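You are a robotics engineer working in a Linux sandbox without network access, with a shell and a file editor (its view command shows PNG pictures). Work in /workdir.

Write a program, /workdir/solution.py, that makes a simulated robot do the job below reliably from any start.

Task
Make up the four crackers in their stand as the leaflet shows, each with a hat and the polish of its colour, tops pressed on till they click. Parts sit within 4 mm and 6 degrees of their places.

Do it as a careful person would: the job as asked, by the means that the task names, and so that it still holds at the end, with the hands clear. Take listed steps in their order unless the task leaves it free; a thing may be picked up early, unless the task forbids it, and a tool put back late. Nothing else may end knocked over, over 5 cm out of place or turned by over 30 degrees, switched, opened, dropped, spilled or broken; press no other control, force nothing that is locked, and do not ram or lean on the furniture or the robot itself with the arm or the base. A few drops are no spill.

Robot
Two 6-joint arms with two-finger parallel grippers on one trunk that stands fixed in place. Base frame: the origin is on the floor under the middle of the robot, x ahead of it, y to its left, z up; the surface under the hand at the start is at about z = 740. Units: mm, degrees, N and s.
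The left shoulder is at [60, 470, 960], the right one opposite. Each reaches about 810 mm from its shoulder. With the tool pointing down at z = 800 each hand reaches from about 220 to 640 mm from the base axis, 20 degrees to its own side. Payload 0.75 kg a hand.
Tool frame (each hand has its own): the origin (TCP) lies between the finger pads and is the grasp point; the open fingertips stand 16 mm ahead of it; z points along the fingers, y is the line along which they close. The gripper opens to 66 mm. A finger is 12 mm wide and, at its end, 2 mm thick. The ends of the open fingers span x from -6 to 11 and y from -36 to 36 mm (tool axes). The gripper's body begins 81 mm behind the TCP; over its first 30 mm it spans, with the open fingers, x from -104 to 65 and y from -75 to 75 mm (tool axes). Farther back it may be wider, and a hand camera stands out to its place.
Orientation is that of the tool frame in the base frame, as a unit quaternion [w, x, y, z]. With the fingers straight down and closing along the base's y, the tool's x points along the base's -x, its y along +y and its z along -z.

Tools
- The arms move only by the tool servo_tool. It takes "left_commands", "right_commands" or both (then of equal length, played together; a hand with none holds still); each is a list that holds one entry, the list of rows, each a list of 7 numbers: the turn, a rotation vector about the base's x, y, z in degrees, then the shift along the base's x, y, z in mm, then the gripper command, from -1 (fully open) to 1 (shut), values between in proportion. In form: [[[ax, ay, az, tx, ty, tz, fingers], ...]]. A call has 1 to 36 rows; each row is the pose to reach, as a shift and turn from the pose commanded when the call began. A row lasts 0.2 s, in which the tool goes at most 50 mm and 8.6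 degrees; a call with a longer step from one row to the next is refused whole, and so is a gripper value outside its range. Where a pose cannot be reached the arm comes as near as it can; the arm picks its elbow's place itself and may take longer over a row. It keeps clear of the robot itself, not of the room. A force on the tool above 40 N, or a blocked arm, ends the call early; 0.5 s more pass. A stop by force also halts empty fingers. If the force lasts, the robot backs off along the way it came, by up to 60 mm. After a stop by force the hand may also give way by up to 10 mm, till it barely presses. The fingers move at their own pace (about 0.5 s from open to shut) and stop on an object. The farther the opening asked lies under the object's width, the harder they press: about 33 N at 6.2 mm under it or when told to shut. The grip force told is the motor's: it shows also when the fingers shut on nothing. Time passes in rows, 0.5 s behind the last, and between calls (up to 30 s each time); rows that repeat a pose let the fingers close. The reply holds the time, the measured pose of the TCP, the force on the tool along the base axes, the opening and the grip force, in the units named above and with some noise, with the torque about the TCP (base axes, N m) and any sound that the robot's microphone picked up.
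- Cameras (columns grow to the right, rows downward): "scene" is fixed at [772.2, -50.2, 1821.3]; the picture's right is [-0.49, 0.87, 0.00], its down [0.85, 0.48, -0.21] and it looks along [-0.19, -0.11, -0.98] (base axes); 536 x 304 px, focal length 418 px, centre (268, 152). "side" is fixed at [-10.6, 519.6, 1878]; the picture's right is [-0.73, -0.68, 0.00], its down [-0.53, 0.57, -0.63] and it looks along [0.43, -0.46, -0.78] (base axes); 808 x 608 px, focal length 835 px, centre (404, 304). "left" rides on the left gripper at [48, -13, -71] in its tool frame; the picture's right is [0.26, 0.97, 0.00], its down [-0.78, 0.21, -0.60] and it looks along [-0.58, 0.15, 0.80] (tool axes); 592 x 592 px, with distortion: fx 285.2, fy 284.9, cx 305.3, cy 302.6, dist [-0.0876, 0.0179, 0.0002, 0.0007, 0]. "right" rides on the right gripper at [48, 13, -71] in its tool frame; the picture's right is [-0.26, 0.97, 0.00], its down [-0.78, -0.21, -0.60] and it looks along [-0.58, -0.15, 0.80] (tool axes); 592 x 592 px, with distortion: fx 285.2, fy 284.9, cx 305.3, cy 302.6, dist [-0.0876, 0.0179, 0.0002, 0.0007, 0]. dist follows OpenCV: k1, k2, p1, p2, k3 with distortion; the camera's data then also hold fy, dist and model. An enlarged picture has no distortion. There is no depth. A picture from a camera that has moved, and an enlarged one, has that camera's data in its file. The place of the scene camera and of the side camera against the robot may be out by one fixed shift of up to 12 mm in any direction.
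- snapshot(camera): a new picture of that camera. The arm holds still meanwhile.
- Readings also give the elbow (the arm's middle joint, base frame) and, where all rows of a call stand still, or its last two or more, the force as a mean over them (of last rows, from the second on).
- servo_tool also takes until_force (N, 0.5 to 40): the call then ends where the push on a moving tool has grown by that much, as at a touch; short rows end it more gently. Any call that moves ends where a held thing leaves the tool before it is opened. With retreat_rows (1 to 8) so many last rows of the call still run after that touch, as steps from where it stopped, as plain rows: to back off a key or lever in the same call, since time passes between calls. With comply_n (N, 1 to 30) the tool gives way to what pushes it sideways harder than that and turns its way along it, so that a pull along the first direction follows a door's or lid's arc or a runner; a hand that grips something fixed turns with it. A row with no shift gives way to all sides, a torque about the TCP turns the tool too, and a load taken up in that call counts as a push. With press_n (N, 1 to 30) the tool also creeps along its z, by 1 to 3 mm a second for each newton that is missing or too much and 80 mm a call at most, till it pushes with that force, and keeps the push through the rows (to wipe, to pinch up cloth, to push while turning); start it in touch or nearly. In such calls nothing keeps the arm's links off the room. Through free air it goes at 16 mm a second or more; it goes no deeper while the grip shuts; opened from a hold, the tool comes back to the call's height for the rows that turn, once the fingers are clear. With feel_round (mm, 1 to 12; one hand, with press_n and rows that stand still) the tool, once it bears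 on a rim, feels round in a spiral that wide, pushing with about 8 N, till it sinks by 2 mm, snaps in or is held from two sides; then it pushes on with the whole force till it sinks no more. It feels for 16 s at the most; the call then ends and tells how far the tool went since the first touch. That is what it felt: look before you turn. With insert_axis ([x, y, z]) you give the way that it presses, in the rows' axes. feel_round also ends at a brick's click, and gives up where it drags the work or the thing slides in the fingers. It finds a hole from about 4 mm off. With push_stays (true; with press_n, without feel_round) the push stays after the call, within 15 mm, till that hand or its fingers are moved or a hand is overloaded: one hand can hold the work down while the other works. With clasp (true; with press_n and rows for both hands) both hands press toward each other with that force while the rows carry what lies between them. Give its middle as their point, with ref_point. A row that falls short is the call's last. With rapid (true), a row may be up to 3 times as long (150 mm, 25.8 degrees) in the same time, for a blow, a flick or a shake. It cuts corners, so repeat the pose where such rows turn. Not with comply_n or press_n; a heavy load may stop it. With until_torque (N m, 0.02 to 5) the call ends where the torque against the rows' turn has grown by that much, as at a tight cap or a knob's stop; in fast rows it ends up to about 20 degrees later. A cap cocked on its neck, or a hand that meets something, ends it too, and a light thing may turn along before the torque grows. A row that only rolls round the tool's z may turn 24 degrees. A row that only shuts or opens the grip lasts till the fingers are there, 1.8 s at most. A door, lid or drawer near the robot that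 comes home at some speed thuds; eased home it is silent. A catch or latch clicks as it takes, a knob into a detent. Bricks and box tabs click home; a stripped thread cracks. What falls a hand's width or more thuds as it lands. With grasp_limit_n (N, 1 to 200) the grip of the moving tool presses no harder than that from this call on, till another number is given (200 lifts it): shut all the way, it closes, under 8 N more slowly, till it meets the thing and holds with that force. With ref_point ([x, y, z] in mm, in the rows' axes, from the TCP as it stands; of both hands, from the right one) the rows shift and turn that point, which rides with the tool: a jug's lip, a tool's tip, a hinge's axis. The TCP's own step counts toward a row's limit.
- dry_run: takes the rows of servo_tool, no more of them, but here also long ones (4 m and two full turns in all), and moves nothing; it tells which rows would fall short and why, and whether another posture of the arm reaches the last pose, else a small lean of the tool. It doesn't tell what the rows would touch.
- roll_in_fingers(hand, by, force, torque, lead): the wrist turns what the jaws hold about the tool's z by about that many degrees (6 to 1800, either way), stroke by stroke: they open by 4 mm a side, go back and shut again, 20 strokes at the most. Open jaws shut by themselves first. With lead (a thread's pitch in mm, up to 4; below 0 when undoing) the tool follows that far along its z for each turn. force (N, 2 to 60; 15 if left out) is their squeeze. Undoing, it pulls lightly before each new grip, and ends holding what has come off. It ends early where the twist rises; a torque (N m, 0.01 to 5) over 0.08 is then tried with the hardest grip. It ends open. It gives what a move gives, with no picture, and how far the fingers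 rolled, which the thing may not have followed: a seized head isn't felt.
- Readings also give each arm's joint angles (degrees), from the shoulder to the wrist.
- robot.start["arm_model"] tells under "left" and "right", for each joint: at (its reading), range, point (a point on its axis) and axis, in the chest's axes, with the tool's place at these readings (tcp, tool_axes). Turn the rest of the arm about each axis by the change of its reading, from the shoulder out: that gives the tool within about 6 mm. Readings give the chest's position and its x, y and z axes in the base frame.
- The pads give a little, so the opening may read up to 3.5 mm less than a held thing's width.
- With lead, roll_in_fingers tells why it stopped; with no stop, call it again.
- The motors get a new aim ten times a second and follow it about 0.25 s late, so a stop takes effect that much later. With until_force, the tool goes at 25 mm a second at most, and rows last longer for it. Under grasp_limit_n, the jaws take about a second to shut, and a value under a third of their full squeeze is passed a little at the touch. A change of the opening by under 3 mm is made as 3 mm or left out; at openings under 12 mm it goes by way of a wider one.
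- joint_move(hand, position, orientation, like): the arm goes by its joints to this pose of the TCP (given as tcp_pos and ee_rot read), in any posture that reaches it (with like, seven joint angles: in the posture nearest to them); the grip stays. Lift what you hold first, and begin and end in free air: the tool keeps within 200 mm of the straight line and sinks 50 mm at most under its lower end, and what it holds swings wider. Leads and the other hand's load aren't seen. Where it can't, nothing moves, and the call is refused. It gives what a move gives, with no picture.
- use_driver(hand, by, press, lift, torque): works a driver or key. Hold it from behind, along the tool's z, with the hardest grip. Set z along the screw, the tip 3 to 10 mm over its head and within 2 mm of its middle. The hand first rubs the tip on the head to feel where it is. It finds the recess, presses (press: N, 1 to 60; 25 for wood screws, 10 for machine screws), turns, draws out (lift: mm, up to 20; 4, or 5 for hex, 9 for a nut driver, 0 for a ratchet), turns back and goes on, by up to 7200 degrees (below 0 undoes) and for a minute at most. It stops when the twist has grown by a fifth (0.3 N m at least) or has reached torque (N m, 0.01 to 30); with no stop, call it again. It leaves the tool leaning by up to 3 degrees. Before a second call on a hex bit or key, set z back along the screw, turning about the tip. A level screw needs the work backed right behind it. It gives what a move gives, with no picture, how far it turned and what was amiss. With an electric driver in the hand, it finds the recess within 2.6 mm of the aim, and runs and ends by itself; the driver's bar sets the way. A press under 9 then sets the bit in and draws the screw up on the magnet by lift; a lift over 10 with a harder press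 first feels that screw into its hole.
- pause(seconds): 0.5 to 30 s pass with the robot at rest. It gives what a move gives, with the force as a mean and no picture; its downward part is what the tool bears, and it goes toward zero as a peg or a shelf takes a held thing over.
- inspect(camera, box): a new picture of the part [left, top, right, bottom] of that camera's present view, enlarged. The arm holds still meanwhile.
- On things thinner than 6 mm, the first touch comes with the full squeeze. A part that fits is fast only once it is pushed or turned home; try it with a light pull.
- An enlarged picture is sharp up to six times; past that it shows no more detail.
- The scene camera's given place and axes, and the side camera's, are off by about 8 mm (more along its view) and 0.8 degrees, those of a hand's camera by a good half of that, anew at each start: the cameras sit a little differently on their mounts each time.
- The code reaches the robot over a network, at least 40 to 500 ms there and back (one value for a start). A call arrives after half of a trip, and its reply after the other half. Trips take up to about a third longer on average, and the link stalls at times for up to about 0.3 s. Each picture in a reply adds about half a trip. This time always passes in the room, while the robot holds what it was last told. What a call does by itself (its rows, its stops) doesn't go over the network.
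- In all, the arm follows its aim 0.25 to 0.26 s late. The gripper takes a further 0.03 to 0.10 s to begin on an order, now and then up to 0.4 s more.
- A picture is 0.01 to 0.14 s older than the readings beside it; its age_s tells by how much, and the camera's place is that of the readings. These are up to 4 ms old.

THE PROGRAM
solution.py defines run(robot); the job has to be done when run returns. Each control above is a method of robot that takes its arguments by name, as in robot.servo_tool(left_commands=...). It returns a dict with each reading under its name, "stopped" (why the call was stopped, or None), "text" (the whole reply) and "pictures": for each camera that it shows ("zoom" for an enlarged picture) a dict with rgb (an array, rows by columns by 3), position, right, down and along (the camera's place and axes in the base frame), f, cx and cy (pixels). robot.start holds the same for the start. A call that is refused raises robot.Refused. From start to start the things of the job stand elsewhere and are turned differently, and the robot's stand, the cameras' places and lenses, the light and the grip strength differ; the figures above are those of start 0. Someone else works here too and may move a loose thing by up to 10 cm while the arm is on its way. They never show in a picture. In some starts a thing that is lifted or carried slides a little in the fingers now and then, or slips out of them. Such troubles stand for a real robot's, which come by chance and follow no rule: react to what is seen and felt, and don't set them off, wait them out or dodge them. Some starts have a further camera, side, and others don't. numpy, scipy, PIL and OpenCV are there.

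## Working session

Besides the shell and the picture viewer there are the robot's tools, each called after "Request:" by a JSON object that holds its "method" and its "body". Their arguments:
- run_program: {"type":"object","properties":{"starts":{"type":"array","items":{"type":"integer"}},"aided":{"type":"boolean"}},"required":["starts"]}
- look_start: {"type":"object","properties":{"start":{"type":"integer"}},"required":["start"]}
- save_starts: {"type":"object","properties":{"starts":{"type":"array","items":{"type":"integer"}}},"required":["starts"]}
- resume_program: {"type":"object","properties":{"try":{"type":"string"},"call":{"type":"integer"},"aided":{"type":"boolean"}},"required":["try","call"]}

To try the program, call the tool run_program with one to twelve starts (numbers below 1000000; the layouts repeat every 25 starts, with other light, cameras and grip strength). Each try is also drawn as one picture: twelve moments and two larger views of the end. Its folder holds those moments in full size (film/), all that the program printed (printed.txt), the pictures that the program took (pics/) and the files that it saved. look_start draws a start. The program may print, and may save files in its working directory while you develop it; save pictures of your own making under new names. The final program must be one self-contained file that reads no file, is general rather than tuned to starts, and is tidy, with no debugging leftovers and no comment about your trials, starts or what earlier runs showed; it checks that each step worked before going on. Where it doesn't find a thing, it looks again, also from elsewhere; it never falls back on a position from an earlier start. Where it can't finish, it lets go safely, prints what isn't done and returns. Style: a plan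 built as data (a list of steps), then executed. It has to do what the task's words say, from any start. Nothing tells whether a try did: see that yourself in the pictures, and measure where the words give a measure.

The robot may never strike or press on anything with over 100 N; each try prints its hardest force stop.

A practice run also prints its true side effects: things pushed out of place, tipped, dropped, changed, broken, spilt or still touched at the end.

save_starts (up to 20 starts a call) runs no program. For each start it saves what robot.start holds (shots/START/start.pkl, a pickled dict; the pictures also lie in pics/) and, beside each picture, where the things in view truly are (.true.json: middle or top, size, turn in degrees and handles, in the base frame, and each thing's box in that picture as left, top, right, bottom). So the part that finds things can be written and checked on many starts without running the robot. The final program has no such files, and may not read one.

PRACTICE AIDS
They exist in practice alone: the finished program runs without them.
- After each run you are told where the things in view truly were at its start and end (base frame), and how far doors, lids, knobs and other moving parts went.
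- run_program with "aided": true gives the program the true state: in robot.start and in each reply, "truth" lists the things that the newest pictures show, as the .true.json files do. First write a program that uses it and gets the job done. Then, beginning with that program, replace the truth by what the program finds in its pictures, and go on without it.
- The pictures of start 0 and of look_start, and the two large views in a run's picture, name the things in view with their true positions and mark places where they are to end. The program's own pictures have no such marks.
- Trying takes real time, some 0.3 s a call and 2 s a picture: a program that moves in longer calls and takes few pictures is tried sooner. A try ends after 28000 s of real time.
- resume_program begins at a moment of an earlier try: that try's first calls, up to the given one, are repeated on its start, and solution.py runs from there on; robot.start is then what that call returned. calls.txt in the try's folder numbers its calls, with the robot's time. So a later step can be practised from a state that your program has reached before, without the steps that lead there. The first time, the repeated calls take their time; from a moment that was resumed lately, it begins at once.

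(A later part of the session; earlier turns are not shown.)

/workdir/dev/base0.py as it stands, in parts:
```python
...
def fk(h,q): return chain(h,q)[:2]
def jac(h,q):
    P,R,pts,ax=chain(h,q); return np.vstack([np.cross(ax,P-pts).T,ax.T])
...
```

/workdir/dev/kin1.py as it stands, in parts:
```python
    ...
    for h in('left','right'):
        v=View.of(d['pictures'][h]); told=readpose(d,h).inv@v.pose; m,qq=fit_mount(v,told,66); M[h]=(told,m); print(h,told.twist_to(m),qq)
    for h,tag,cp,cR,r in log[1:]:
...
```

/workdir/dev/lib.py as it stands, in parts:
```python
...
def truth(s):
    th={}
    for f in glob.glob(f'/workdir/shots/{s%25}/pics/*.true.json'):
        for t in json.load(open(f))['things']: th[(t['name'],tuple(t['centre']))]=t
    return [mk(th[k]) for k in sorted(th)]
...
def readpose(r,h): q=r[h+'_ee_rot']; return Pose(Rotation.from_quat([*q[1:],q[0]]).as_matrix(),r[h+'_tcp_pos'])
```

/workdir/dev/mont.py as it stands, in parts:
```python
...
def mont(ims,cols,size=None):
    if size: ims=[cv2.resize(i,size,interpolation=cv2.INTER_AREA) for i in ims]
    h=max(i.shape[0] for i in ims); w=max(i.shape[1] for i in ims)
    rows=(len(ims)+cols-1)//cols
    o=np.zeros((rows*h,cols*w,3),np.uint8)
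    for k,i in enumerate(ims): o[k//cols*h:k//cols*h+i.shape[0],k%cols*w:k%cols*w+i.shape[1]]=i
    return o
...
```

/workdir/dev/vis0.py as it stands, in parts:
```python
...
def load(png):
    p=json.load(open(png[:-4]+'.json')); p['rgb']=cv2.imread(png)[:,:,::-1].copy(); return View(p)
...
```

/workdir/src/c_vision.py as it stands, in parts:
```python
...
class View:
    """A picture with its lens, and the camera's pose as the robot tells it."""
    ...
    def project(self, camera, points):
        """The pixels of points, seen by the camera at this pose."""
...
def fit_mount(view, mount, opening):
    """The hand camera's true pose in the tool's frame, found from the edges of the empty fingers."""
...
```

Request:
{"method": "run_program", "body": {"starts": [0]}}

```text
start 0: the program ran to its end; ended at 61 s after 33 calls; force stops 1, the hardest at 42 N; side effects: none; picture: runs/010_start0/film.png
truly, at the start (base frame, mm): cracker stand middle [653.0, -80.0, 757.0], turned 91.0 degrees; red cracker base middle [499.0, -271.0, 791.0], turned 93.0 degrees; rolled paper hat middle [541.0, -13.0, 764.0], turned -7.0 degrees; red nail polish middle [535.0, 175.0, 773.0], turned -16.0 degrees; green cracker base middle [639.0, 174.0, 791.0], turned -54.0 degrees; rolled paper hat middle [479.0, -17.0, 764.0], turned 17.0 degrees; green nail polish middle [612.0, -420.0, 773.0], turned 81.0 degrees; gold cracker base middle [708.0, -387.0, 791.0], turned 33.0 degrees; rolled paper hat middle [402.0, -360.0, 764.0], turned -85.0 degrees; gold nail polish middle [621.0, -377.0, 773.0], turned 167.0 degrees; blue cracker base middle [367.0, -11.0, 791.0], turned 173.0 degrees; rolled paper hat middle [483.0, -484.0, 764.0], turned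 -157.0 degrees; blue nail polish middle [635.0, -312.0, 773.0], turned -41.0 degrees; red cracker top middle [570.0, 271.0, 764.0], turned -19.0 degrees; green cracker top middle [407.0, -180.0, 764.0], turned -121.0 degrees; gold cracker top middle [416.0, 157.0, 764.0], turned 124.0 degrees
truly, at the end (base frame, mm): cracker stand middle [653.0, -80.0, 757.0], turned 91.0 degrees; red cracker base middle [499.0, -271.0, 791.0], turned 93.0 degrees; rolled paper hat middle [541.0, -13.0, 764.0], turned -7.0 degrees; red nail polish middle [535.0, 175.0, 773.0], turned -16.0 degrees; green cracker base middle [639.0, 174.0, 791.0], turned -54.0 degrees; rolled paper hat middle [479.0, -17.0, 764.0], turned 17.0 degrees; green nail polish middle [612.0, -420.0, 773.0], turned 81.0 degrees; gold cracker base middle [708.0, -387.0, 791.0], turned 33.0 degrees; rolled paper hat middle [402.0, -360.0, 764.0], turned -85.0 degrees; gold nail polish middle [621.0, -377.0, 773.0], turned 167.0 degrees; blue cracker base middle [367.0, -11.0, 791.0], turned 173.0 degrees; rolled paper hat middle [483.0, -484.0, 764.0], turned -157.0 degrees; blue nail polish middle [635.0, -312.0, 773.0], turned -41.0 degrees; red cracker top middle [570.0, 271.0, 764.0], turned -19.0 degrees; green cracker top middle [407.0, -180.0, 764.0], turned -121.0 degrees; gold cracker top middle [416.0, 157.0, 764.0], turned 124.0 degrees
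ight_tcp_pos: [431.0, -333.2, 1000.4]
right_ee_rot: [-0.006, -0.001, 1.0, 0.0]
right_force: [0.3, -0.7, 0.0]
right_moment: [-0.01, 0.0, -0.03]
right_opening: 66.0
right_finger_force: 0.0
right_joint angles: [20.1, 8.2, 0.0, 91.1, 0.2, 81.4, 20.0]
right_elbow: [156.1, -435.2, 1247.8]
left joints allow a turn about the tool's z of: [190.0, -200.0]
chest position: [0.1, 0.2, 959.8]
chest axes: [[1.0, 0.0, 0.0], [0.0, 1.0, 0.0], [0.0, 0.0, 1.0]]
stops so far: 1, the hardest at 42 N
stopped in row 20 (left hand): the force on the tool changed by as much as was asked; the commanded pose now lies on the row's line, as far along as the tool got
hold t 49.6 cmdz 690.0 p [662.9 412.1 766.7] rot [-0.3 -0.6 -0.2] F [-1.0, 0.7, -1.2] [0.24, 0.2, -1.32] c-r [  -0.4   10.9   -3.9  177.2   11.1 -177.5] None
press t 54.8 cmdz 690.0 p [672.3 412.  753.2] rot [-0.5 -3.5 -0.1] F [-20.4, 1.6, 20.8] [-15.66, 2.05, 15.46] c-r [  -0.4    7.6   -2.4  177.    15.8 -177.3] None
clock: 54.8
left_tcp_pos: [672.3, 412.0, 753.2]
left_ee_rot: [0.411, 0.04, 0.911, -0.02]
left_force: [-20.4, 1.6, 20.8]
left_mean force: [-15.66, 2.05, 15.46]
left_moment: [0.03, 0.26, -0.02]
left_opening: 0.0
left_finger_force: 0.1
left_joint angles: [5.5, 49.4, 0.0, 89.1, 1.3, -7.1, -0.9]
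left_elbow: [324.9, 445.1, 1109.9]
right_tcp_pos: [431.0, -333.2, 1000.4]
right_ee_rot: [-0.006, -0.001, 1.0, 0.0]
right_force: [-0.4, -0.2, 0.0]
right_mean force: [0.04, 0.06, 0.01]
right_moment: [0.01, 0.0, 0.03]
right_opening: 66.0
right_finger_force: 0.1
right_joint angles: [20.1, 8.2, 0.0, 91.1, 0.2, 81.4, 20.0]
right_elbow: [156.1, -435.2, 1247.8]
left joints allow a turn about the tool's z of: [180.0, -180.0]
chest position: [-0.7, -0.1, 959.8]
chest axes: [[1.0, 0.0, 0.0008], [0.0, 1.0, 0.0002], [-0.0008, -0.0002, 1.0]]
stops so far: 1, the hardest at 42 N
hold t 56.7 cmdz 690.0 p [672.7 411.9 753.2] rot [-0.5 -3.7 -0.1] F [-20.1, 1.5, 20.3] [-19.91, 2.87, 21.16] c-r [  -0.4    7.6   -2.4  177.    15.9 -177.3] None
lift t 58.4 cmdz 730.0 p [665.5 410.3 754.1] rot [-0.4 -0.7 -0.1] F [4.3, -0.1, -2.5] [4.81, -0.16, -1.5] c-r [  -0.2    2.8   -0.   177.5    8.9 -177.5] None
lift t 60.3 cmdz 770.0 p [665.5 409.9 788.1] rot [-0.5 -0.2 -0.4] F [4.4, 0.3, -2.4] [4.51, -0.19, -2.9] c-r [  -0.3    1.6    1.1  161.     0.5 -161.2] None
left hand would fall short: row 1 (row 1: joint 2 at its end (1 is at the shoulder); short by 266.0 mm and 0.0 degrees; no clear posture reaches the last pose from here)
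every row is in reach
```

```bash
cd /workdir; grep -E "^(above|near|down|up|until|hold|press|lift|STOP|stopped)" runs/010_start0/printed.txt | cut -c1-220; cat runs/010_start0/calls.txt | cut -c1-150 | tail -22
```

```text
above t 4.9 cmdz 830.0 p [650.6 411.1 832.1] rot [-0.6  0.7 -1.2] F [-3.2, -0.3, 0.4] None c-r [ -0.5   1.6  -2.2  17.   -0.1 -17.7] None
near t 7.0 cmdz 790.0 p [654.4 411.  792.8] rot [-0.6  0.9 -0.7] F [-3.4, 0.3, 2.0] [-3.77, -0.4, 2.26] c-r [ -0.5   1.1  -1.1  64.2  -0.7 -64.7] None
down t 8.1 cmdz 780.0 p [654.2 411.4 790.5] rot [-0.5  0.9 -0.8] F [-3.5, -1.1, 1.9] None c-r [  -0.5    2.1   -1.3  145.8   -0.7 -146.3] None
down t 9.4 cmdz 770.0 p [654.8 412.1 785.6] rot [-0.5  0.9 -0.6] F [-4.0, -0.1, 2.4] None c-r [  -0.5    2.8   -1.3  186.6    0.5 -187.1] None
down t 10.5 cmdz 760.0 p [655.2 412.1 783.8] rot [-0.5  1.  -0.6] F [-2.7, -0.2, 2.7] None c-r [  -0.5    3.8   -1.4  196.3    1.5 -196.7] None
down t 12.6 cmdz 750.0 p [655.5 411.2 773.2] rot [-0.4  1.3 -0.4] F [-2.3, -0.3, 2.7] [-2.85, -0.19, 2.51] c-r [  -0.3    3.9   -1.2  200.6    3.2 -200.7] None
down t 13.8 cmdz 740.0 p [655.7 411.1 773.2] rot [-0.4  1.3 -0.4] F [-3.2, -0.1, 2.3] None c-r [  -0.3    5.2   -1.7  202.8    4.2 -203. ] None
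down t 15.6 cmdz 730.0 p [654.7 411.  763.9] rot [-0.1  1.6 -0.3] F [-2.8, -0.8, 2.9] [-3.27, -0.54, 2.79] c-r [  -0.2    5.6   -2.   203.     5.8 -203.3] None
down t 17.3 cmdz 720.0 p [654.6 411.4 754.7] rot [0.1 1.6 0.1] F [-3.1, -0.3, 3.1] [-3.74, -0.12, 2.86] c-r [  -0.1    5.7   -2.2  196.6    7.6 -196.8] None
down t 19.1 cmdz 710.0 p [658.1 411.3 754.4] rot [-0.1  0.7  0.1] F [-13.2, 2.3, 12.2] [-13.89, 1.84, 13.17] c-r [  -0.1    6.8   -2.6  187.2    9.6 -187.2] None
down t 20.9 cmdz 700.0 p [661.4 411.6 753.6] rot [-0.2 -0.3 -0.2] F [-20.2, 3.0, 21.1] [-21.0, 3.2, 21.51] c-r [  -0.3    7.8   -3.   178.    11.5 -178.3] None
STOP clock: 22.4
stopped in row 3 (left hand): the force on the tool passed its limit at 42 N (the readings are from after the stop); the commanded pose is now the measured one
down t 22.4 cmdz 690.0 p [666.1 413.6 754.3] rot [-0.4 -1.4  0. ] F [1.0, -0.1, 1.2] [-25.66, 4.1, 26.23] c-r [  -0.6    8.7   -3.2  176.6   13.2 -176.9] stopped in row 3 (left hand): the force on the tool passed its lim
down t 24.2 cmdz 680.0 p [667.1 412.4 753.9] rot [-0.5 -2.1 -0. ] F [-6.8, 0.3, 5.0] [-5.15, 0.4, 4.43] c-r [  -0.4   10.1   -4.   177.4   15.  -177.6] None
down t 25.9 cmdz 670.0 p [670.4 412.2 753.3] rot [-0.4 -2.8  0. ] F [-15.1, 2.4, 14.8] [-16.69, 1.73, 16.13] c-r [  -0.4   11.2   -4.3  178.    16.1 -178.3] None
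up t 27.8 cmdz 685.0 p [670.1 411.5 753.6] rot [-0.5 -2.6 -0. ] F [4.8, -0.5, 3.3] [3.2, -0.31, 5.17] c-r [  -0.4    8.8   -2.9  177.5   14.8 -177.7] None
up t 29.5 cmdz 700.0 p [664.7 410.9 754. ] rot [-0.3 -0.7 -0.3] F [4.5, 0.1, -1.9] [5.36, -0.73, -1.63] c-r [  -0.3    7.4   -2.2  175.7   11.5 -176. ] None
up t 31.2 cmdz 715.0 p [663.3 411.6 764.4] rot [-0.3 -0.1 -0.2] F [4.9, -1.0, -2.9] [4.6, -0.77, -3.35] c-r [  -0.4    6.7   -1.5  174.8    8.5 -175.1] None
up t 33.0 cmdz 730.0 p [663.3 411.7 779.8] rot [-0.3 -0.1 -0.3] F [3.7, -0.5, -3.6] [4.51, -0.43, -3.05] c-r [  -0.4    6.6   -1.1  174.2    5.5 -174.6] None
up t 34.8 cmdz 745.0 p [664.1 413.5 794.6] rot [-0.4 -0.1 -0.1] F [4.5, -0.2, -3.7] [4.21, -0.41, -2.83] c-r [  -0.5    6.3   -0.4  170.4    2.3 -170.7] None
up t 36.6 cmdz 760.0 p [664.4 413.2 810.9] rot [-0.2 -0.1 -0. ] F [4.7, -0.2, -2.3] [4.28, -0.53, -2.68] c-r [  -0.5    6.1    0.1  163.5   -1.1 -163.9] None
up t 38.3 cmdz 775.0 p [664.  413.8 823.5] rot [-0.3  0.2  0. ] F [3.7, -0.5, -2.5] [3.31, -0.44, -2.67] c-r [  -0.6    5.7    0.6  144.1   -4.4 -144.4] None
up t 40.1 cmdz 790.0 p [663.4 414.  836.7] rot [-0.3  0.3  0. ] F [1.8, -0.6, -3.2] [2.2, -0.5, -2.6] c-r [ -0.6   5.3   0.9  40.7  -6.3 -41. ] None
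near t 43.0 cmdz 790.0 p [668.4 413.1 866.3] rot [-0.4 -2.2 -0.3] F [1.7, 0.1, 2.1] [0.62, 0.38, 1.59] c-r [ -0.6   8.1   1.1  42.1  -6.9 -42.6] None
STOP clock: 47.8
stopped in row 20 (left hand): the force on the tool changed by as much as was asked; the commanded pose now lies on the row's line, as far along as the tool got
until t 47.8 cmdz 690.0 p [662.8 411.9 766.3] rot [-0.2 -0.6 -0.2] F [0.9, -0.3, -1.1] None c-r [  -0.4   10.8   -4.   176.8   11.1 -177.2] stopped in row 20 (left hand): the force on the tool changed by as much as was a
stopped in row 20 (left hand): the force on the tool changed by as much as was asked; the commanded pose now lies on the row's line, as far along as the tool got
hold t 49.6 cmdz 690.0 p [662.9 412.1 766.7] rot [-0.3 -0.6 -0.2] F [-1.0, 0.7, -1.2] [0.24, 0.2, -1.32] c-r [  -0.4   10.9   -3.9  177.2   11.1 -177.5] None
press t 54.8 cmdz 690.0 p [672.3 412.  753.2] rot [-0.5 -3.5 -0.1] F [-20.4, 1.6, 20.8] [-15.66, 2.05, 15.46] c-r [  -0.4    7.6   -2.4  177.    15.8 -177.3] None
hold t 56.7 cmdz 690.0 p [672.7 411.9 753.2] rot [-0.5 -3.7 -0.1] F [-20.1, 1.5, 20.3] [-19.91, 2.87, 21.16] c-r [  -0.4    7.6   -2.4  177.    15.9 -177.3] None
lift t 58.4 cmdz 730.0 p [665.5 410.3 754.1] rot [-0.4 -0.7 -0.1] F [4.3, -0.1, -2.5] [4.81, -0.16, -1.5] c-r [  -0.2    2.8   -0.   177.5    8.9 -177.5] None
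lift t 60.3 cmdz 770.0 p [665.5 409.9 788.1] rot [-0.5 -0.2 -0.4] F [4.4, 0.3, -2.4] [4.51, -0.19, -2.9] c-r [  -0.3    1.6    1.1  161.     0.5 -161.2] None
12 20.9 s servo_tool
13 22.4 s servo_tool
14 24.2 s servo_tool
15 25.9 s servo_tool
16 27.8 s servo_tool
17 29.5 s servo_tool
18 31.2 s servo_tool
19 33.0 s servo_tool
20 34.8 s servo_tool
21 36.6 s servo_tool
22 38.3 s servo_tool
23 40.1 s servo_tool
24 41.2 s servo_tool
25 43.0 s servo_tool
26 47.8 s servo_tool
27 49.6 s servo_tool
28 54.8 s servo_tool
29 56.7 s servo_tool
30 58.4 s servo_tool
31 60.3 s servo_tool
32 60.7 s dry_run
33 61.1 s dry_run
```

```bash
cd /workdir
cat > src/a_math.py <<'E'
import itertools
from dataclasses import dataclass, replace
from functools import cached_property

import cv2
import numpy as np
from scipy.spatial import ConvexHull
from scipy.spatial.transform import Rotation

# ------------------------------------------------------------------------------------ geometry

X, Y, Z = np.eye(3)


def unit(v):
    return v / np.maximum(np.linalg.norm(v, axis=-1, keepdims=True), 1e-9)


def length(v):
    return np.linalg.norm(v, axis=-1)


def turn(vector):
    """The rotation matrix of a rotation vector in degrees."""
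    return cv2.Rodrigues(np.radians(np.asarray(vector, float)))[0]


def turn_of(matrix):
    """The rotation vector, in degrees, of a rotation matrix."""
    return Rotation.from_matrix(matrix).as_rotvec(degrees=True)


def about(axis, degrees):
    """The rotation matrices of any array of angles about one axis."""
    angle, cross = np.radians(degrees)[..., None, None], np.cross(np.eye(3), axis)
    return np.eye(3) + np.sin(angle) * cross + (1 - np.cos(angle)) * (cross @ cross)


def angle_between(a, b):
    return np.degrees(np.arctan2(length(np.cross(a, b)), np.sum(a * b, -1)))


def swing(a, b):
    """The shortest rotation that takes direction a to direction b."""
    return turn(unit(np.cross(a, b) + 1e-8 * X) * angle_between(a, b))


def heading(degrees):
    return about(Z, degrees) @ X


def bearing(v):
    return np.degrees(np.arctan2(v[..., 1], v[..., 0]))


class Pose:
    """A rigid motion, or an array of them: rotation matrix R and position p."""

    def __init__(self, R=None, p=(0, 0, 0)):
        self.R = np.eye(3) if R is None else np.asarray(R, float)
        self.p = np.zeros(self.R.shape[:-1]) + p

    def __matmul__(self, other):
        return Pose(self.R @ other.R, (self.R @ other.p[..., None])[..., 0] + self.p)

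    def __getitem__(self, index):
        return Pose(self.R[index], self.p[index])

    def __call__(self, points):
        return np.asarray(points, float) @ self.R.swapaxes(-1, -2) + (self.p[..., None, :] if self.p.ndim > 1 else self.p)

    @property
    def inv(self):
        return Pose(self.R.swapaxes(-1, -2)) @ Pose(p=-self.p)

    @property
    def axis(self):
        return self.R[..., 2]

    def shifted(self, by):
        return Pose(self.R, self.p + by)

    def nudged(self, twist):
        """Shifted by twist[:3] and turned about its own origin by twist[3:]."""
        return Pose(turn(twist[3:]) @ self.R, self.p + twist[:3])

    def twist_to(self, other):
        return np.r_[other.p - self.p, turn_of(other.R @ self.R.T)]
E
cat > src/d_arm.py <<'E'


# ---------------------------------------------------------------------------------------- arms

UPPER_ARM, CRANK, FOREARM, HAND = np.hypot(300, 59.55), np.degrees(np.arctan2(59.55, 300)), 300.0, 200.0
FLANGE = np.array([[0, 0, 1.0], [0, 1, 0], [-1, 0, 0]])
# The joint angles kept to: short of the end stops, of the stretched elbow and of the straight wrist.
LOWEST, HIGHEST = np.array([-150, -85, 27, -160, 14, -165.0]), np.array([150, 65, 158, 160, 118, 165.0])
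PLAY = np.array([0.2, 1.1, 0.5, 0.3, 0.5, 0.4])  # degrees that a command must lead to overcome friction
STIFFNESS = np.array([43, 265, 227, 10, 37, 10.0])  # N m per radian
WIDE_OPEN = 66.0


class Trouble(Exception):
    """A step did not go as it should."""


def links(angles):
    """The elbow, the wrist, the tool's pose and the joints' axes, seen from the shoulder."""
    q = np.moveaxis(np.asarray(angles, float), -1, 0)
    waist = about(Z, q[0])
    forearm = waist @ about(Y, q[1] + q[2] - 90)
    rolled = forearm @ about(X, q[3])
    bent = rolled @ about(Y, q[4])
    elbow = (waist @ about(Y, q[1] + CRANK))[..., 2] * UPPER_ARM
    wrist = elbow + forearm[..., 0] * FOREARM
    axes = np.stack([waist[..., 2], waist[..., 1], waist[..., 1], rolled[..., 0], bent[..., 1], bent[..., 0]], -2)
    return elbow, wrist, Pose(bent @ about(X, q[5]) @ FLANGE, wrist + bent[..., 0] * HAND), axes


def joint_angles(tool):
    """The joint angles for tool poses seen from the shoulder; NaN where they are out of reach."""
    wrist = tool.p - tool.axis * HAND
    far, waist = length(wrist), bearing(wrist)
    with np.errstate(invalid="ignore"):
        rise = np.arcsin(wrist[..., 2] / far) + np.arccos((UPPER_ARM**2 + far**2 - FOREARM**2) / (2 * UPPER_ARM * far))
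        elbow = np.degrees(np.arccos((far**2 - UPPER_ARM**2 - FOREARM**2) / (2 * UPPER_ARM * FOREARM))) + CRANK
    shoulder = 90 - np.degrees(rise) - CRANK
    m = about(Y, 90 - shoulder - elbow) @ about(Z, -waist) @ tool.R @ FLANGE.T
    hand = np.arctan2(m[..., 1, 0], -m[..., 2, 0]), np.arccos(m[..., 0, 0].clip(-1, 1)), np.arctan2(m[..., 0, 1], m[..., 0, 2])
    return np.stack([waist, shoulder, elbow, *np.degrees(hand)], -1)


def levers(angles):
    """How far the TCP moves, in millimetres, for a degree of each joint."""
    elbow, wrist, tool, axes = links(angles)
    return np.radians(np.cross(axes, tool.p - [0 * elbow, 0 * elbow, elbow, wrist, wrist, wrist]))


def within_limits(angles):
    return ((angles >= LOWEST) & (angles <= HIGHEST)).all(-1)


def hand_pose(position, azimuth, tilt):
    """The tool pointing down, then tilted toward the azimuth."""
    return Pose(about(Z, azimuth) @ about(Y, 180 - tilt), position)


class Arm:
    """One arm: what it reads, what it is told, and how far both lie from the truth."""

    # The spread of its hidden errors: of the joints' zeros, of its stand's pose and of the tool's pose.
    SPREAD = np.array([2, 1, 1.5, 3, 2, 1.5] + [4, 4, 3, 0.5, 0.5, 0.3] + [1, 1, 1.5, 0.3, 0.3, 0.3])

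    def __init__(self, robot, name, side):
        self.robot, self.name, self.side = robot, name, side
        self.shoulder = np.array([60, 470 * side, 960.0])
        self.errors, self.play, self.last_way = np.zeros(18), PLAY.copy(), np.zeros(6)
        self.held, self.grip = None, WIDE_OPEN
        self.read(robot.start)
        self.aim = self.angles.copy()
        view = View.of(robot.start["pictures"][name])
        self.told_mount = self.reading.inv @ view.pose
        self.mount, self.mount_quality = fit_mount(view, self.told_mount, self.opening)

    def read(self, reply):
        w, x, y, z = reply[f"{self.name}_ee_rot"]
        self.note(Pose(Rotation.from_quat([x, y, z, w]).as_matrix(), reply[f"{self.name}_tcp_pos"]))
        self.opening = reply[f"{self.name}_opening"]
        self.force = np.array(reply.get(f"{self.name}_mean force", reply[f"{self.name}_force"]))

    def note(self, reading):
        self.reading, self.angles = reading, joint_angles(reading.shifted(-self.shoulder))

    def frames(self, errors=None):
        errors = self.errors if errors is None else errors
        return errors[:6], Pose(p=self.shoulder).nudged(errors[6:12]), Pose().nudged(errors[12:])

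    def pose_at(self, angles, errors=None):
        """Where the tool truly is when the joints read so."""
        zeros, stand, tool = self.frames(errors)
        return stand @ links(angles + zeros)[2] @ tool

    def angles_for(self, pose):
        zeros, stand, tool = self.frames()
        return joint_angles(stand.inv @ pose @ tool.inv) - zeros

    @property
    def pose(self):
        return self.pose_at(self.angles)

    def send(self, aims, **options):
        """Commands these joint angles, one row each."""
        for first in range(0, len(aims), 36):
            origin, batch = links(self.aim)[2], aims[first:first + 36]
            twists = [origin.twist_to(links(aim)[2]) for aim in batch]
            rows = [[*map(float, twist[3:]), *map(float, twist[:3]), 1 - 2 * self.grip / WIDE_OPEN] for twist in twists]
            reply = self.robot.servo_tool(**{f"{self.name}_commands": [rows]}, **options)
            self.read(reply)
            self.aim = np.array(batch[-1])
            if reply["stopped"]:
                self.aim = self.angles.copy()
                raise Trouble(f"the {self.name} arm {reply['stopped']}")
        return reply

    def follow(self, path, pace=40.0):
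        """Moves the joints along a path, each command leading by the joint's play, and lets them relax."""
        points, aims, lead, way = [self.angles], [self.aim], self.aim - self.angles, np.zeros(6)
        for goal in path:
            step = goal - points[-1]
            way = np.where(np.abs(step) > 0.02, np.sign(step), way)
            lead = np.where(np.abs(step) > 0.02, way * self.play, lead)
            aims += between(aims[-1], points[-1] + lead, 45) if np.abs(aims[-1] - points[-1] - lead).max() > 0.1 else []
            aims += between(aims[-1], goal + lead, pace)
            points.append(goal)
        start = self.angles
        self.send(aims[1:] + [aims[-1], points[-1]])
        miss = self.angles - points[-1]
        moved = (way != 0) & ((np.abs(self.angles - start) > 0.05) | (way * miss < 0))
        turned = moved & (way == -self.last_way) & (np.abs(miss) < PLAY)
        self.play = np.clip(self.play - 0.15 * turned * way * miss, 0.5 * PLAY, 1.6 * PLAY)
        self.aim = self.aim + moved * miss
        self.last_way = np.where(moved, way, self.last_way)


def between(start, goal, pace):
    """Even steps from one set of joint angles to another, short enough for a row."""
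    probe = links(np.linspace(start, goal, 9))[2]
    turns = np.linalg.norm(turn_of(probe.R[1:] @ probe.R[:-1].swapaxes(1, 2)), axis=1)
    count = max(8 * length(np.diff(probe.p, axis=0)).max() / pace, 8 * turns.max() / min(7.5, pace / 3),
                np.abs(goal - start).max() / 9)
    return list(np.linspace(start, goal, int(count) + 2)[1:])
E
cat > dev/build.sh <<'E'
#!/bin/bash
# dev/build.sh [extra files]: src/*.py (+ extras) -> solution.py
cd /workdir; cat src/*.py "$@" > solution.py; python -m py_compile solution.py
E
chmod +x dev/build.sh
cat > dev/x_ctl.py <<'E'


import pickle
np.set_printoptions(precision=2,suppress=True,linewidth=200)
STD=('clock','left','right','chest','stops so')
def run(robot):
    orig=robot.servo_tool
    def st(**k):
        r=orig(**k)
        for l in r['text'].split('\n'):
            if not l.startswith(STD) or 'hand' in l: print('   TEXT',l)
        return r
    robot.servo_tool=st
    log=[]; rng=np.random.default_rng(1)
    arms=[Arm(robot,'left',1),Arm(robot,'right',-1)]
    for a in arms: a.follow([a.angles_for(a.pose.shifted([0,0,1080-a.pose.p[2]]))])
    for a in arms: a.follow([a.angles_for(hand_pose([300,a.side*640,1080],a.side*35,10))])
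    pic=robot.snapshot(camera='scene')['pictures']['scene']; v=View.of(pic); tiles=[]
    c=v.project(v.pose,np.array([[x,y,740] for x in(170,900) for y in(-780,580)])); lo=np.maximum(c.min(0),0); hi=np.minimum(c.max(0),v.size)
    k=(v.pose.p[2]-740)/v.focal[0]/1.3; size=(v.size/k).astype(int); print('zoom',k,lo,hi,size)
    for u in np.linspace(lo[0],max(lo[0],hi[0]-size[0]),int(np.ceil((hi[0]-lo[0])/(size[0]-2)))):
        for w in np.linspace(lo[1],max(lo[1],hi[1]-size[1]),int(np.ceil((hi[1]-lo[1])/(size[1]-2)))):
            tiles.append(robot.inspect(camera='scene',box=[int(u),int(w),int(u)+int(size[0]),int(w)+int(size[1])])['pictures']['zoom'])
    pickle.dump((pic,tiles),open('tiles.pkl','wb'))
    a=arms[1]; n=0
    def go(q,tag,pace):
        q0=a.angles; a.follow([q],pace); e=a.pose.twist_to(a.pose_at(q)); log.append((tag,q0,q,a.angles,a.play.copy(),e)); return e
    while n<7:
        p=np.array([rng.uniform(350,600),rng.uniform(-400,-100),rng.uniform(990,1020)])
        q=a.angles_for(hand_pose(p,bearing(p-a.shoulder)+rng.uniform(-30,30),rng.uniform(0,55)))
        if not within_limits(q): continue
        n+=1; go(q,'big',40)
        for k in range(3): go(q,'fix',10)
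        P=a.pose_at(q)
        for dz in(-10,-25,-40):
            go(a.angles_for(P.shifted([0,0,dz])),'down',6)
        go(a.angles_for(P.shifted([2,-1,-40])),'side',6)
        go(a.angles_for(P.shifted([2,-1,20])),'up',20)
    pickle.dump(log,open('log.pkl','wb'))
E
dev/build.sh dev/x_ctl.py; python - <<'E'
exec(open('/workdir/dev/lib.py').read())
import base0 as b0
q=np.array([20,15,80,30,50,-40.]); P=links(q)[2]; print(P.p+b0.shoulder('left')-b0.fk('left',q)[0],np.abs(P.R-b0.fk('left',q)[1]).max(),joint_angles(P))
print(np.abs(hand_pose([0,0,0],20,40).R-b0.tool(20,40)).max(), joint_angles(links(np.array([q,q+1]))[2]))
print(levers(q)-np.radians(b0.jac('left',q)[:3].T))
for s in range(40):
    d=start(s); print([joint_angles(readpose(d,h).shifted(-b0.shoulder(h))).round(0).tolist() for h in('left','right')]) if s%8==0 else 0
E
```

```text
[ 0. -0.  0.] 2.220446049250313e-16 [ 20.  15.  80.  30.  50. -40.]
2.220446049250313e-16 [[ 20.  15.  80.  30.  50. -40.]
 [ 21.  16.  81.  31.  51. -39.]]
[[ 0.  0.  0.]
 [ 0.  0. -0.]
 [ 0.  0. -0.]
 [ 0. -0. -0.]
 [ 0.  0. -0.]
 [ 0. -0. -0.]]
[[-54.0, 28.0, 55.0, -0.0, 98.0, -54.0], [20.0, 8.0, 91.0, 0.0, 81.0, 20.0]]
[[-62.0, 30.0, 51.0, 0.0, 100.0, -62.0], [27.0, 2.0, 103.0, 0.0, 76.0, 27.0]]
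[[-54.0, 28.0, 55.0, 0.0, 98.0, -54.0], [40.0, 4.0, 95.0, -0.0, 82.0, 40.0]]
[[-26.0, 4.0, 82.0, 0.0, 94.0, -26.0], [54.0, 25.0, 69.0, 0.0, 86.0, 54.0]]
[[-63.0, 32.0, 46.0, -0.0, 103.0, -63.0], [32.0, 0.0, 92.0, -0.0, 88.0, 31.0]]
```

```bash
cd /workdir; sed -i '/1080-a.pose.p\[2\]/d' dev/x_ctl.py; dev/build.sh dev/x_ctl.py
```

```text
(no output)
```

Request:
{"method": "run_program", "body": {"starts": [1,10]}}

```text
start 1: the program ran to its end; ended at 126 s after 72 calls; force stops 0; side effects: none; picture: runs/011_start1/film.png
truly, at the start (base frame, mm): cracker stand middle [572.0, -173.0, 757.0], turned -89.0 degrees; red cracker base middle [525.0, -443.0, 791.0], turned -22.0 degrees; rolled paper hat middle [375.0, -12.0, 764.0], turned -98.0 degrees; red nail polish middle [294.0, -154.0, 773.0], turned 152.0 degrees; green cracker base middle [688.0, -77.0, 791.0], turned -6.0 degrees; rolled paper hat middle [315.0, 128.0, 764.0], turned -111.0 degrees; green nail polish middle [443.0, 43.0, 773.0], turned -134.0 degrees; gold cracker base middle [411.0, -385.0, 791.0], turned -136.0 degrees; rolled paper hat middle [461.0, -52.0, 764.0], turned -104.0 degrees; gold nail polish middle [446.0, -240.0, 773.0], turned -163.0 degrees; blue cracker base middle [409.0, 192.0, 791.0], turned 95.0 degrees; rolled paper hat middle [447.0, -540.0, 764.0], turned 42.0 degrees; blue nail polish middle [455.0, -153.0, 773.0], turned -143.0 degrees; red cracker top middle [667.0, 84.0, 764.0], turned 128.0 degrees; green cracker top middle [269.0, -243.0, 764.0], turned 175.0 degrees; gold cracker top middle [540.0, 118.0, 764.0], turned 131.0 degrees
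truly, at the end (base frame, mm): cracker stand middle [572.0, -173.0, 757.0], turned -89.0 degrees; red cracker base middle [525.0, -443.0, 791.0], turned -22.0 degrees; rolled paper hat middle [375.0, -12.0, 764.0], turned -98.0 degrees; red nail polish middle [294.0, -154.0, 773.0], turned 152.0 degrees; green cracker base middle [688.0, -77.0, 791.0], turned -6.0 degrees; rolled paper hat middle [315.0, 128.0, 764.0], turned -111.0 degrees; green nail polish middle [443.0, 43.0, 773.0], turned -134.0 degrees; gold cracker base middle [411.0, -385.0, 791.0], turned -136.0 degrees; rolled paper hat middle [461.0, -52.0, 764.0], turned -104.0 degrees; gold nail polish middle [446.0, -240.0, 773.0], turned -163.0 degrees; blue cracker base middle [409.0, 192.0, 791.0], turned 95.0 degrees; rolled paper hat middle [447.0, -540.0, 764.0], turned 42.0 degrees; blue nail polish middle [455.0, -153.0, 773.0], turned -143.0 degrees; red cracker top middle [667.0, 84.0, 764.0], turned 128.0 degrees; green cracker top middle [269.0, -243.0, 764.0], turned 175.0 degrees; gold cracker top middle [540.0, 118.0, 764.0], turned 131.0 degrees
zoom 2.1120427755498845 [43.56  0.  ] [536. 304.] [253 143]

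start 10: the program ran to its end; ended at 142 s after 78 calls; force stops 0; side effects: none; picture: runs/011_start10/film.png
truly, at the start (base frame, mm): cracker stand middle [397.0, -283.0, 757.0], turned 179.0 degrees; red cracker base middle [667.0, -49.0, 791.0], turned 10.0 degrees; rolled paper hat middle [425.0, 42.0, 764.0], turned -117.0 degrees; red nail polish middle [325.0, 70.0, 773.0], turned -1.0 degrees; green cracker base middle [480.0, -83.0, 791.0], turned -23.0 degrees; rolled paper hat middle [644.0, 197.0, 764.0], turned 47.0 degrees; green nail polish middle [608.0, -163.0, 773.0], turned 164.0 degrees; gold cracker base middle [566.0, -404.0, 791.0], turned -128.0 degrees; rolled paper hat middle [578.0, -85.0, 764.0], turned -110.0 degrees; gold nail polish middle [512.0, 9.0, 773.0], turned -24.0 degrees; blue cracker base middle [403.0, -156.0, 791.0], turned 85.0 degrees; rolled paper hat middle [661.0, -524.0, 764.0], turned -153.0 degrees; blue nail polish middle [337.0, -146.0, 773.0], turned 161.0 degrees; red cracker top middle [485.0, 131.0, 764.0], turned -153.0 degrees; green cracker top middle [282.0, -453.0, 764.0], turned -23.0 degrees; gold cracker top middle [595.0, 276.0, 764.0], turned -22.0 degrees
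truly, at the end (base frame, mm): cracker stand middle [397.0, -283.0, 757.0], turned 179.0 degrees; red cracker base middle [667.0, -49.0, 791.0], turned 10.0 degrees; rolled paper hat middle [425.0, 42.0, 764.0], turned -117.0 degrees; red nail polish middle [325.0, 70.0, 773.0], turned -1.0 degrees; green cracker base middle [480.0, -83.0, 791.0], turned -23.0 degrees; rolled paper hat middle [644.0, 197.0, 764.0], turned 47.0 degrees; green nail polish middle [608.0, -163.0, 773.0], turned 164.0 degrees; gold cracker base middle [566.0, -404.0, 791.0], turned -128.0 degrees; rolled paper hat middle [578.0, -85.0, 764.0], turned -110.0 degrees; gold nail polish middle [512.0, 9.0, 773.0], turned -24.0 degrees; blue cracker base middle [403.0, -156.0, 791.0], turned 85.0 degrees; rolled paper hat middle [661.0, -524.0, 764.0], turned -153.0 degrees; blue nail polish middle [337.0, -146.0, 773.0], turned 161.0 degrees; red cracker top middle [485.0, 131.0, 764.0], turned -153.0 degrees; green cracker top middle [282.0, -453.0, 764.0], turned -23.0 degrees; gold cracker top middle [595.0, 276.0, 764.0], turned -22.0 degrees
zoom 3.002866698518872 [86.91  0.  ] [473.65 304.  ] [178 101]
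```

```bash
cd /workdir; cat > dev/ctl1.py <<'E'
import pickle,numpy as np,sys
np.set_printoptions(precision=2,suppress=True,linewidth=200)
for f in sys.argv[1:]:
    l=pickle.load(open(f+'/log.pkl','rb'))
    for tag,q0,q,r,play,e in l[18:45]: print(tag.ljust(5),'step',(q-q0).round(2),'miss',r-q,'xyz',e[:3].round(1))
    print(l[-1][4])
    for t in('big','fix','down','side','up'): print(t,np.sqrt(np.mean([x[5]**2 for x in l if x[0]==t],0)))
E
python dev/ctl1.py runs/011_start1; python dev/ctl1.py runs/011_start10 | tail -6
```

```text
big   step [-14.59  -7.2   18.05   5.46 -24.89 -17.05] miss [ 0.05  0.18  0.49  0.2  -0.46  0.06] xyz [ 0.6 -1.   4.2]
fix   step [-0.05 -0.18 -0.49 -0.2   0.46 -0.06] miss [-0.31 -0.08 -0.07  0.27  0.28 -0.24] xyz [-0.2  2.  -1. ]
fix   step [ 0.31  0.08  0.07 -0.27 -0.28  0.24] miss [ 0.18 -0.08  0.18 -0.08 -0.13  0.14] xyz [ 0.9 -1.2  0.3]
fix   step [-0.18  0.08 -0.18  0.08  0.13 -0.14] miss [ 0.1  -0.07  0.14 -0.3  -0.08  0.11] xyz [0.3 0.1 0.2]
down  step [-0.1   0.24  1.52  0.36 -1.73 -0.3 ] miss [-0.03 -0.05 -0.01  0.08 -0.19  0.01] xyz [-0.6 -0.3 -0.7]
down  step [ 0.03  0.41  2.31  0.03 -2.46 -0.3 ] miss [-0.04 -0.19  0.1   0.24  0.2  -0.25] xyz [ 1.2  0.  -1. ]
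down  step [ 0.04  0.69  2.   -0.11 -2.78 -0.05] miss [-0.09  0.   -0.21 -0.14 -0.03 -0.08] xyz [-1.4  0.7 -1.2]
side  step [-0.12  0.29 -0.27  0.19  0.23 -0.12] miss [ 0.03  0.1   0.1  -0.08 -0.02  0.36] xyz [0.4 0.1 1.6]
up    step [-0.03 -1.21 -9.84 -0.34 10.8   0.83] miss [-0.01  0.3  -0.42  0.06  0.32  0.21] xyz [-0.5 -0.4  0.5]
big   step [ -5.92 -21.37  33.64 -11.21 -10.26  41.95] miss [ 0.75 -0.21 -1.43 -1.54  1.16  0.76] xyz [-2.2 -1.2 -9.6]
fix   step [-0.75  0.21  1.43  1.54 -1.16 -0.76] miss [-0.11  0.    0.61  0.29  0.09 -0.38] xyz [3.  0.8 3.8]
fix   step [ 0.11 -0.   -0.61 -0.29 -0.09  0.38] miss [-0.04 -0.03  0.3  -0.17 -0.27  0.07] xyz [0.2 0.9 1.3]
fix   step [ 0.04  0.03 -0.3   0.17  0.27 -0.07] miss [-0.04 -0.09  0.1   0.12  0.02 -0.05] xyz [ 0.6  0.1 -0. ]
down  step [ 0.04  0.49  1.34 -0.21 -1.86  0.25] miss [ 0.14  0.14 -0.29 -0.16 -0.09  0.11] xyz [-1.5 -1.1 -0.8]
down  step [-0.14  0.58  2.34  0.01 -2.66  0.19] miss [-0.08 -0.09  0.42 -0.02 -0.26  0.1 ] xyz [1.  0.9 1.6]
down  step [ 0.08  0.94  1.48 -0.14 -2.48  0.22] miss [ 0.16 -0.1  -0.23 -0.03  0.41  0.17] xyz [ 0.5 -0.9 -1.7]
side  step [-0.4   0.38 -0.14  0.1  -0.35 -0.44] miss [-0.04 -0.02  0.21 -0.11 -0.34  0.06] xyz [-0.2  0.5  0.8]
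up    step [ 0.04 -2.57 -8.69  0.64 11.35 -1.24] miss [-0.01 -0.16 -0.36  0.36  0.12 -0.21] xyz [-0.5 -1.3 -3.2]
big   step [ -11.49    4.46   12.85   65.13  -31.9  -103.01] miss [-0.35  0.93 -0.33  0.42  0.81 -0.12] xyz [-1.1  0.5  5.3]
fix   step [ 0.35 -0.93  0.33 -0.42 -0.81  0.12] miss [-0.09 -0.17  0.1   0.42  0.1  -0.54] xyz [ 0.3  0.1 -1.4]
fix   step [ 0.09  0.17 -0.1  -0.42 -0.1   0.54] miss [-0.01 -0.03 -0.01 -0.28 -0.05  0.36] xyz [-0.   0.5  0.2]
fix   step [ 0.01  0.03  0.01  0.28  0.05 -0.36] miss [ 0.04  0.07  0.03  0.24  0.03 -0.15] xyz [ 0.1 -0.7  0.4]
down  step [-0.04  0.74  0.98  1.91 -0.9  -2.54] miss [-0.19 -0.25  0.31 -0.03  0.24 -0.17] xyz [1.7 1.2 0.1]
down  step [ 0.19  1.57  1.08  3.47 -1.43 -4.05] miss [ 0.05  0.06  0.01 -0.51 -0.03  0.49] xyz [0.5 0.1 1.4]
down  step [-0.05  1.38  1.25  4.17 -1.   -4.92] miss [ 0.11 -0.11  0.    0.33 -0.51 -0.14] xyz [-1.2  0.1 -1.3]
side  step [-0.29  0.42 -0.45 -0.54  0.7   0.27] miss [ 0.04  0.03 -0.16 -0.41  0.32  0.32] xyz [ 0.5 -0.9 -0.2]
up    step [ -0.04  -5.03  -5.69 -12.68   4.69  15.92] miss [-0.25  0.32 -0.01  0.86  0.1  -0.82] xyz [-1.2  0.7  1.3]
[0.11 0.95 0.45 0.2  0.25 0.25]
big [1.67 0.73 6.84 0.95 0.68 0.13]
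fix [1.01 0.82 1.79 0.17 0.3  0.16]
down [0.92 0.71 1.13 0.15 0.23 0.18]
side [0.7  0.48 1.19 0.1  0.16 0.24]
up [0.99 1.26 1.9  0.24 0.15 0.09]
[0.15 1.15 0.45 0.15 0.26 0.24]
big [1.85 2.45 5.9  0.98 0.93 0.31]
fix [1.23 0.63 2.22 0.15 0.44 0.21]
down [1.1  0.96 1.5  0.2  0.34 0.25]
side [0.82 1.07 1.2  0.08 0.2  0.3 ]
up [1.95 1.39 2.   0.2  0.2  0.33]
```

```bash
cd /workdir; cat > dev/x_ramp.py <<'E'


import pickle
def run(robot):
    log=[]
    arms=[Arm(robot,'left',1),Arm(robot,'right',-1)]
    arms[0].follow([arms[0].angles_for(hand_pose([300,640,1080],35,10))])
    a=arms[1]; a.follow([a.angles_for(hand_pose([560,-250,980],20,25))])
    q0=a.aim.copy(); amp=np.array([.04,.1,.07,.08,.08,.08])
    ks=list(range(1,36))+list(range(34,-36,-1))+list(range(-34,1))+[12,24,36,24,12,0,-12,-24,-36,-24,-12,0,12,24,36,24,12,0]
    for k in ks:
        r=a.send([q0+k*amp]); log.append((r['clock'],a.aim-q0,a.angles-q0))
    for k in range(6):
        r=robot.pause(seconds=2); a.read(r); log.append((r['clock'],a.aim-q0,a.angles-q0))
    pickle.dump(log,open('log.pkl','wb'))
E
dev/build.sh dev/x_ramp.py
cat > dev/plot.py <<'E'
import cv2,numpy as np
def plot(series,w=460,h=300,title='',dots=True):
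    im=np.full((h,w,3),255,np.uint8); xs=np.concatenate([np.asarray(s[0],float) for s in series]); ys=np.concatenate([np.asarray(s[1],float) for s in series])
    x0,x1,y0,y1=xs.min(),xs.max()+1e-9,ys.min(),ys.max()+1e-9
    for k,s in enumerate(series):
        c=[(200,0,0),(0,0,220),(0,150,0),(0,0,0),(200,0,200),(0,150,200)][k%6]
        P=np.c_[10+(np.asarray(s[0])-x0)/(x1-x0)*(w-20),h-10-(np.asarray(s[1])-y0)/(y1-y0)*(h-30)].astype(np.int32)
        if len(s)<3: cv2.polylines(im,[P],False,c,1,cv2.LINE_AA)
        if dots:
            for p in P: cv2.circle(im,tuple(map(int,p)),2,c,-1)
    cv2.putText(im,f'{title} x {x0:.2f}..{x1:.2f} y {y0:.2f}..{y1:.2f}',(5,14),0,.45,(0,0,0),1); return im
E
```

```text
(no output)
```

Request:
{"method": "run_program", "body": {"starts": [1]}}

```text
start 1: the program ran to its end; ended at 156 s after 166 calls; force stops 0; side effects: none; picture: runs/012_start1/film.png
truly, at the start (base frame, mm): cracker stand middle [572.0, -173.0, 757.0], turned -89.0 degrees; red cracker base middle [525.0, -443.0, 791.0], turned -22.0 degrees; rolled paper hat middle [375.0, -12.0, 764.0], turned -98.0 degrees; red nail polish middle [294.0, -154.0, 773.0], turned 152.0 degrees; green cracker base middle [688.0, -77.0, 791.0], turned -6.0 degrees; rolled paper hat middle [315.0, 128.0, 764.0], turned -111.0 degrees; green nail polish middle [443.0, 43.0, 773.0], turned -134.0 degrees; gold cracker base middle [411.0, -385.0, 791.0], turned -136.0 degrees; rolled paper hat middle [461.0, -52.0, 764.0], turned -104.0 degrees; gold nail polish middle [446.0, -240.0, 773.0], turned -163.0 degrees; blue cracker base middle [409.0, 192.0, 791.0], turned 95.0 degrees; rolled paper hat middle [447.0, -540.0, 764.0], turned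 42.0 degrees; blue nail polish middle [455.0, -153.0, 773.0], turned -143.0 degrees; red cracker top middle [667.0, 84.0, 764.0], turned 128.0 degrees; green cracker top middle [269.0, -243.0, 764.0], turned 175.0 degrees; gold cracker top middle [540.0, 118.0, 764.0], turned 131.0 degrees
truly, at the end (base frame, mm): cracker stand middle [572.0, -173.0, 757.0], turned -89.0 degrees; red cracker base middle [525.0, -443.0, 791.0], turned -22.0 degrees; rolled paper hat middle [375.0, -12.0, 764.0], turned -98.0 degrees; red nail polish middle [294.0, -154.0, 773.0], turned 152.0 degrees; green cracker base middle [688.0, -77.0, 791.0], turned -6.0 degrees; rolled paper hat middle [315.0, 128.0, 764.0], turned -111.0 degrees; green nail polish middle [443.0, 43.0, 773.0], turned -134.0 degrees; gold cracker base middle [411.0, -385.0, 791.0], turned -136.0 degrees; rolled paper hat middle [461.0, -52.0, 764.0], turned -104.0 degrees; gold nail polish middle [446.0, -240.0, 773.0], turned -163.0 degrees; blue cracker base middle [409.0, 192.0, 791.0], turned 95.0 degrees; rolled paper hat middle [447.0, -540.0, 764.0], turned 42.0 degrees; blue nail polish middle [455.0, -153.0, 773.0], turned -143.0 degrees; red cracker top middle [667.0, 84.0, 764.0], turned 128.0 degrees; green cracker top middle [269.0, -243.0, 764.0], turned 175.0 degrees; gold cracker top middle [540.0, 118.0, 764.0], turned 131.0 degrees
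```

```bash
cd /workdir; python - <<'E'
import sys,pickle,glob; sys.path.insert(0,'dev')
from plot import *; from mont import mont
l=pickle.load(open(sorted(glob.glob('runs/*_start1/log.pkl'))[-1],'rb')); C=np.array([x[1] for x in l]); R=np.array([x[2] for x in l])
cv2.imwrite('dev/g1.png',mont([plot([(C[:140,j],R[:140,j]),(C[139:158,j],R[139:158,j]),(C[157:,j],R[157:,j])],title=f'j{j}',h=380) for j in range(6)],3))
E
```

```text
(no output)
```

View /workdir/dev/g1.png

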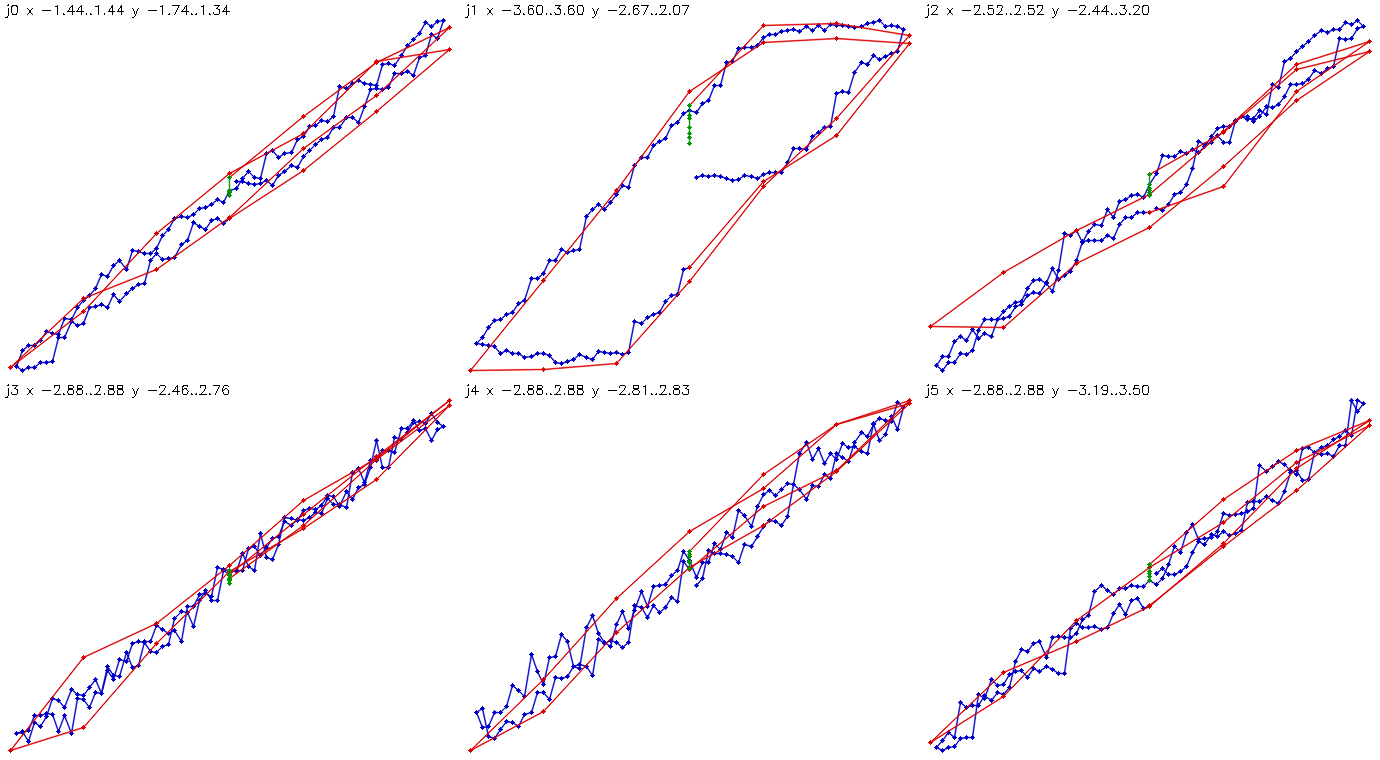

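```bash
cd /workdir; cat > dev/x_ramp.py <<'E'


import pickle
np.set_printoptions(precision=2,suppress=True,linewidth=200)
def run(robot):
    log=[]
    arms=[Arm(robot,'left',1),Arm(robot,'right',-1)]
    arms[0].follow([arms[0].angles_for(hand_pose([300,640,1080],35,10))])
    a=arms[1]; q=a.angles_for(hand_pose([560,-250,980],20,25)); a.follow([q]); a.follow([q])
    def rec(tag,aims):
        r=a.send(aims); log.append((tag,r['clock'],a.aim.copy(),a.angles.copy(),a.reading.p.copy()))
    q0=a.aim.copy()
    for k in range(12): rec('still',[q0])
    for k in range(30): rec('sh',[q0+[0,.1*(k+1),0,0,0,0]])
    q0=a.aim.copy()
    for k in range(25): rec('waist',[q0+[.04*(k+1),0,0,0,0,0]])
    q0=a.aim.copy()
    for k in range(25): rec('wrist',[q0+[0,0,0,0,.1*(k+1),0]])
    q0=a.aim.copy()
    for k in range(20): rec('back',[q0+np.array([1,1,1,1,1,1.])*(k%2-.5)*4]); 
    for k in range(20): rec('back2',[q0+np.array([1,1,1,1,1,1.])*(k%2-.5)*4]*4); 
    pickle.dump(log,open('log.pkl','wb'))
E
dev/build.sh dev/x_ramp.py; sed -i 's/XXX//' dev/plot.py
```

```text
(no output)
```

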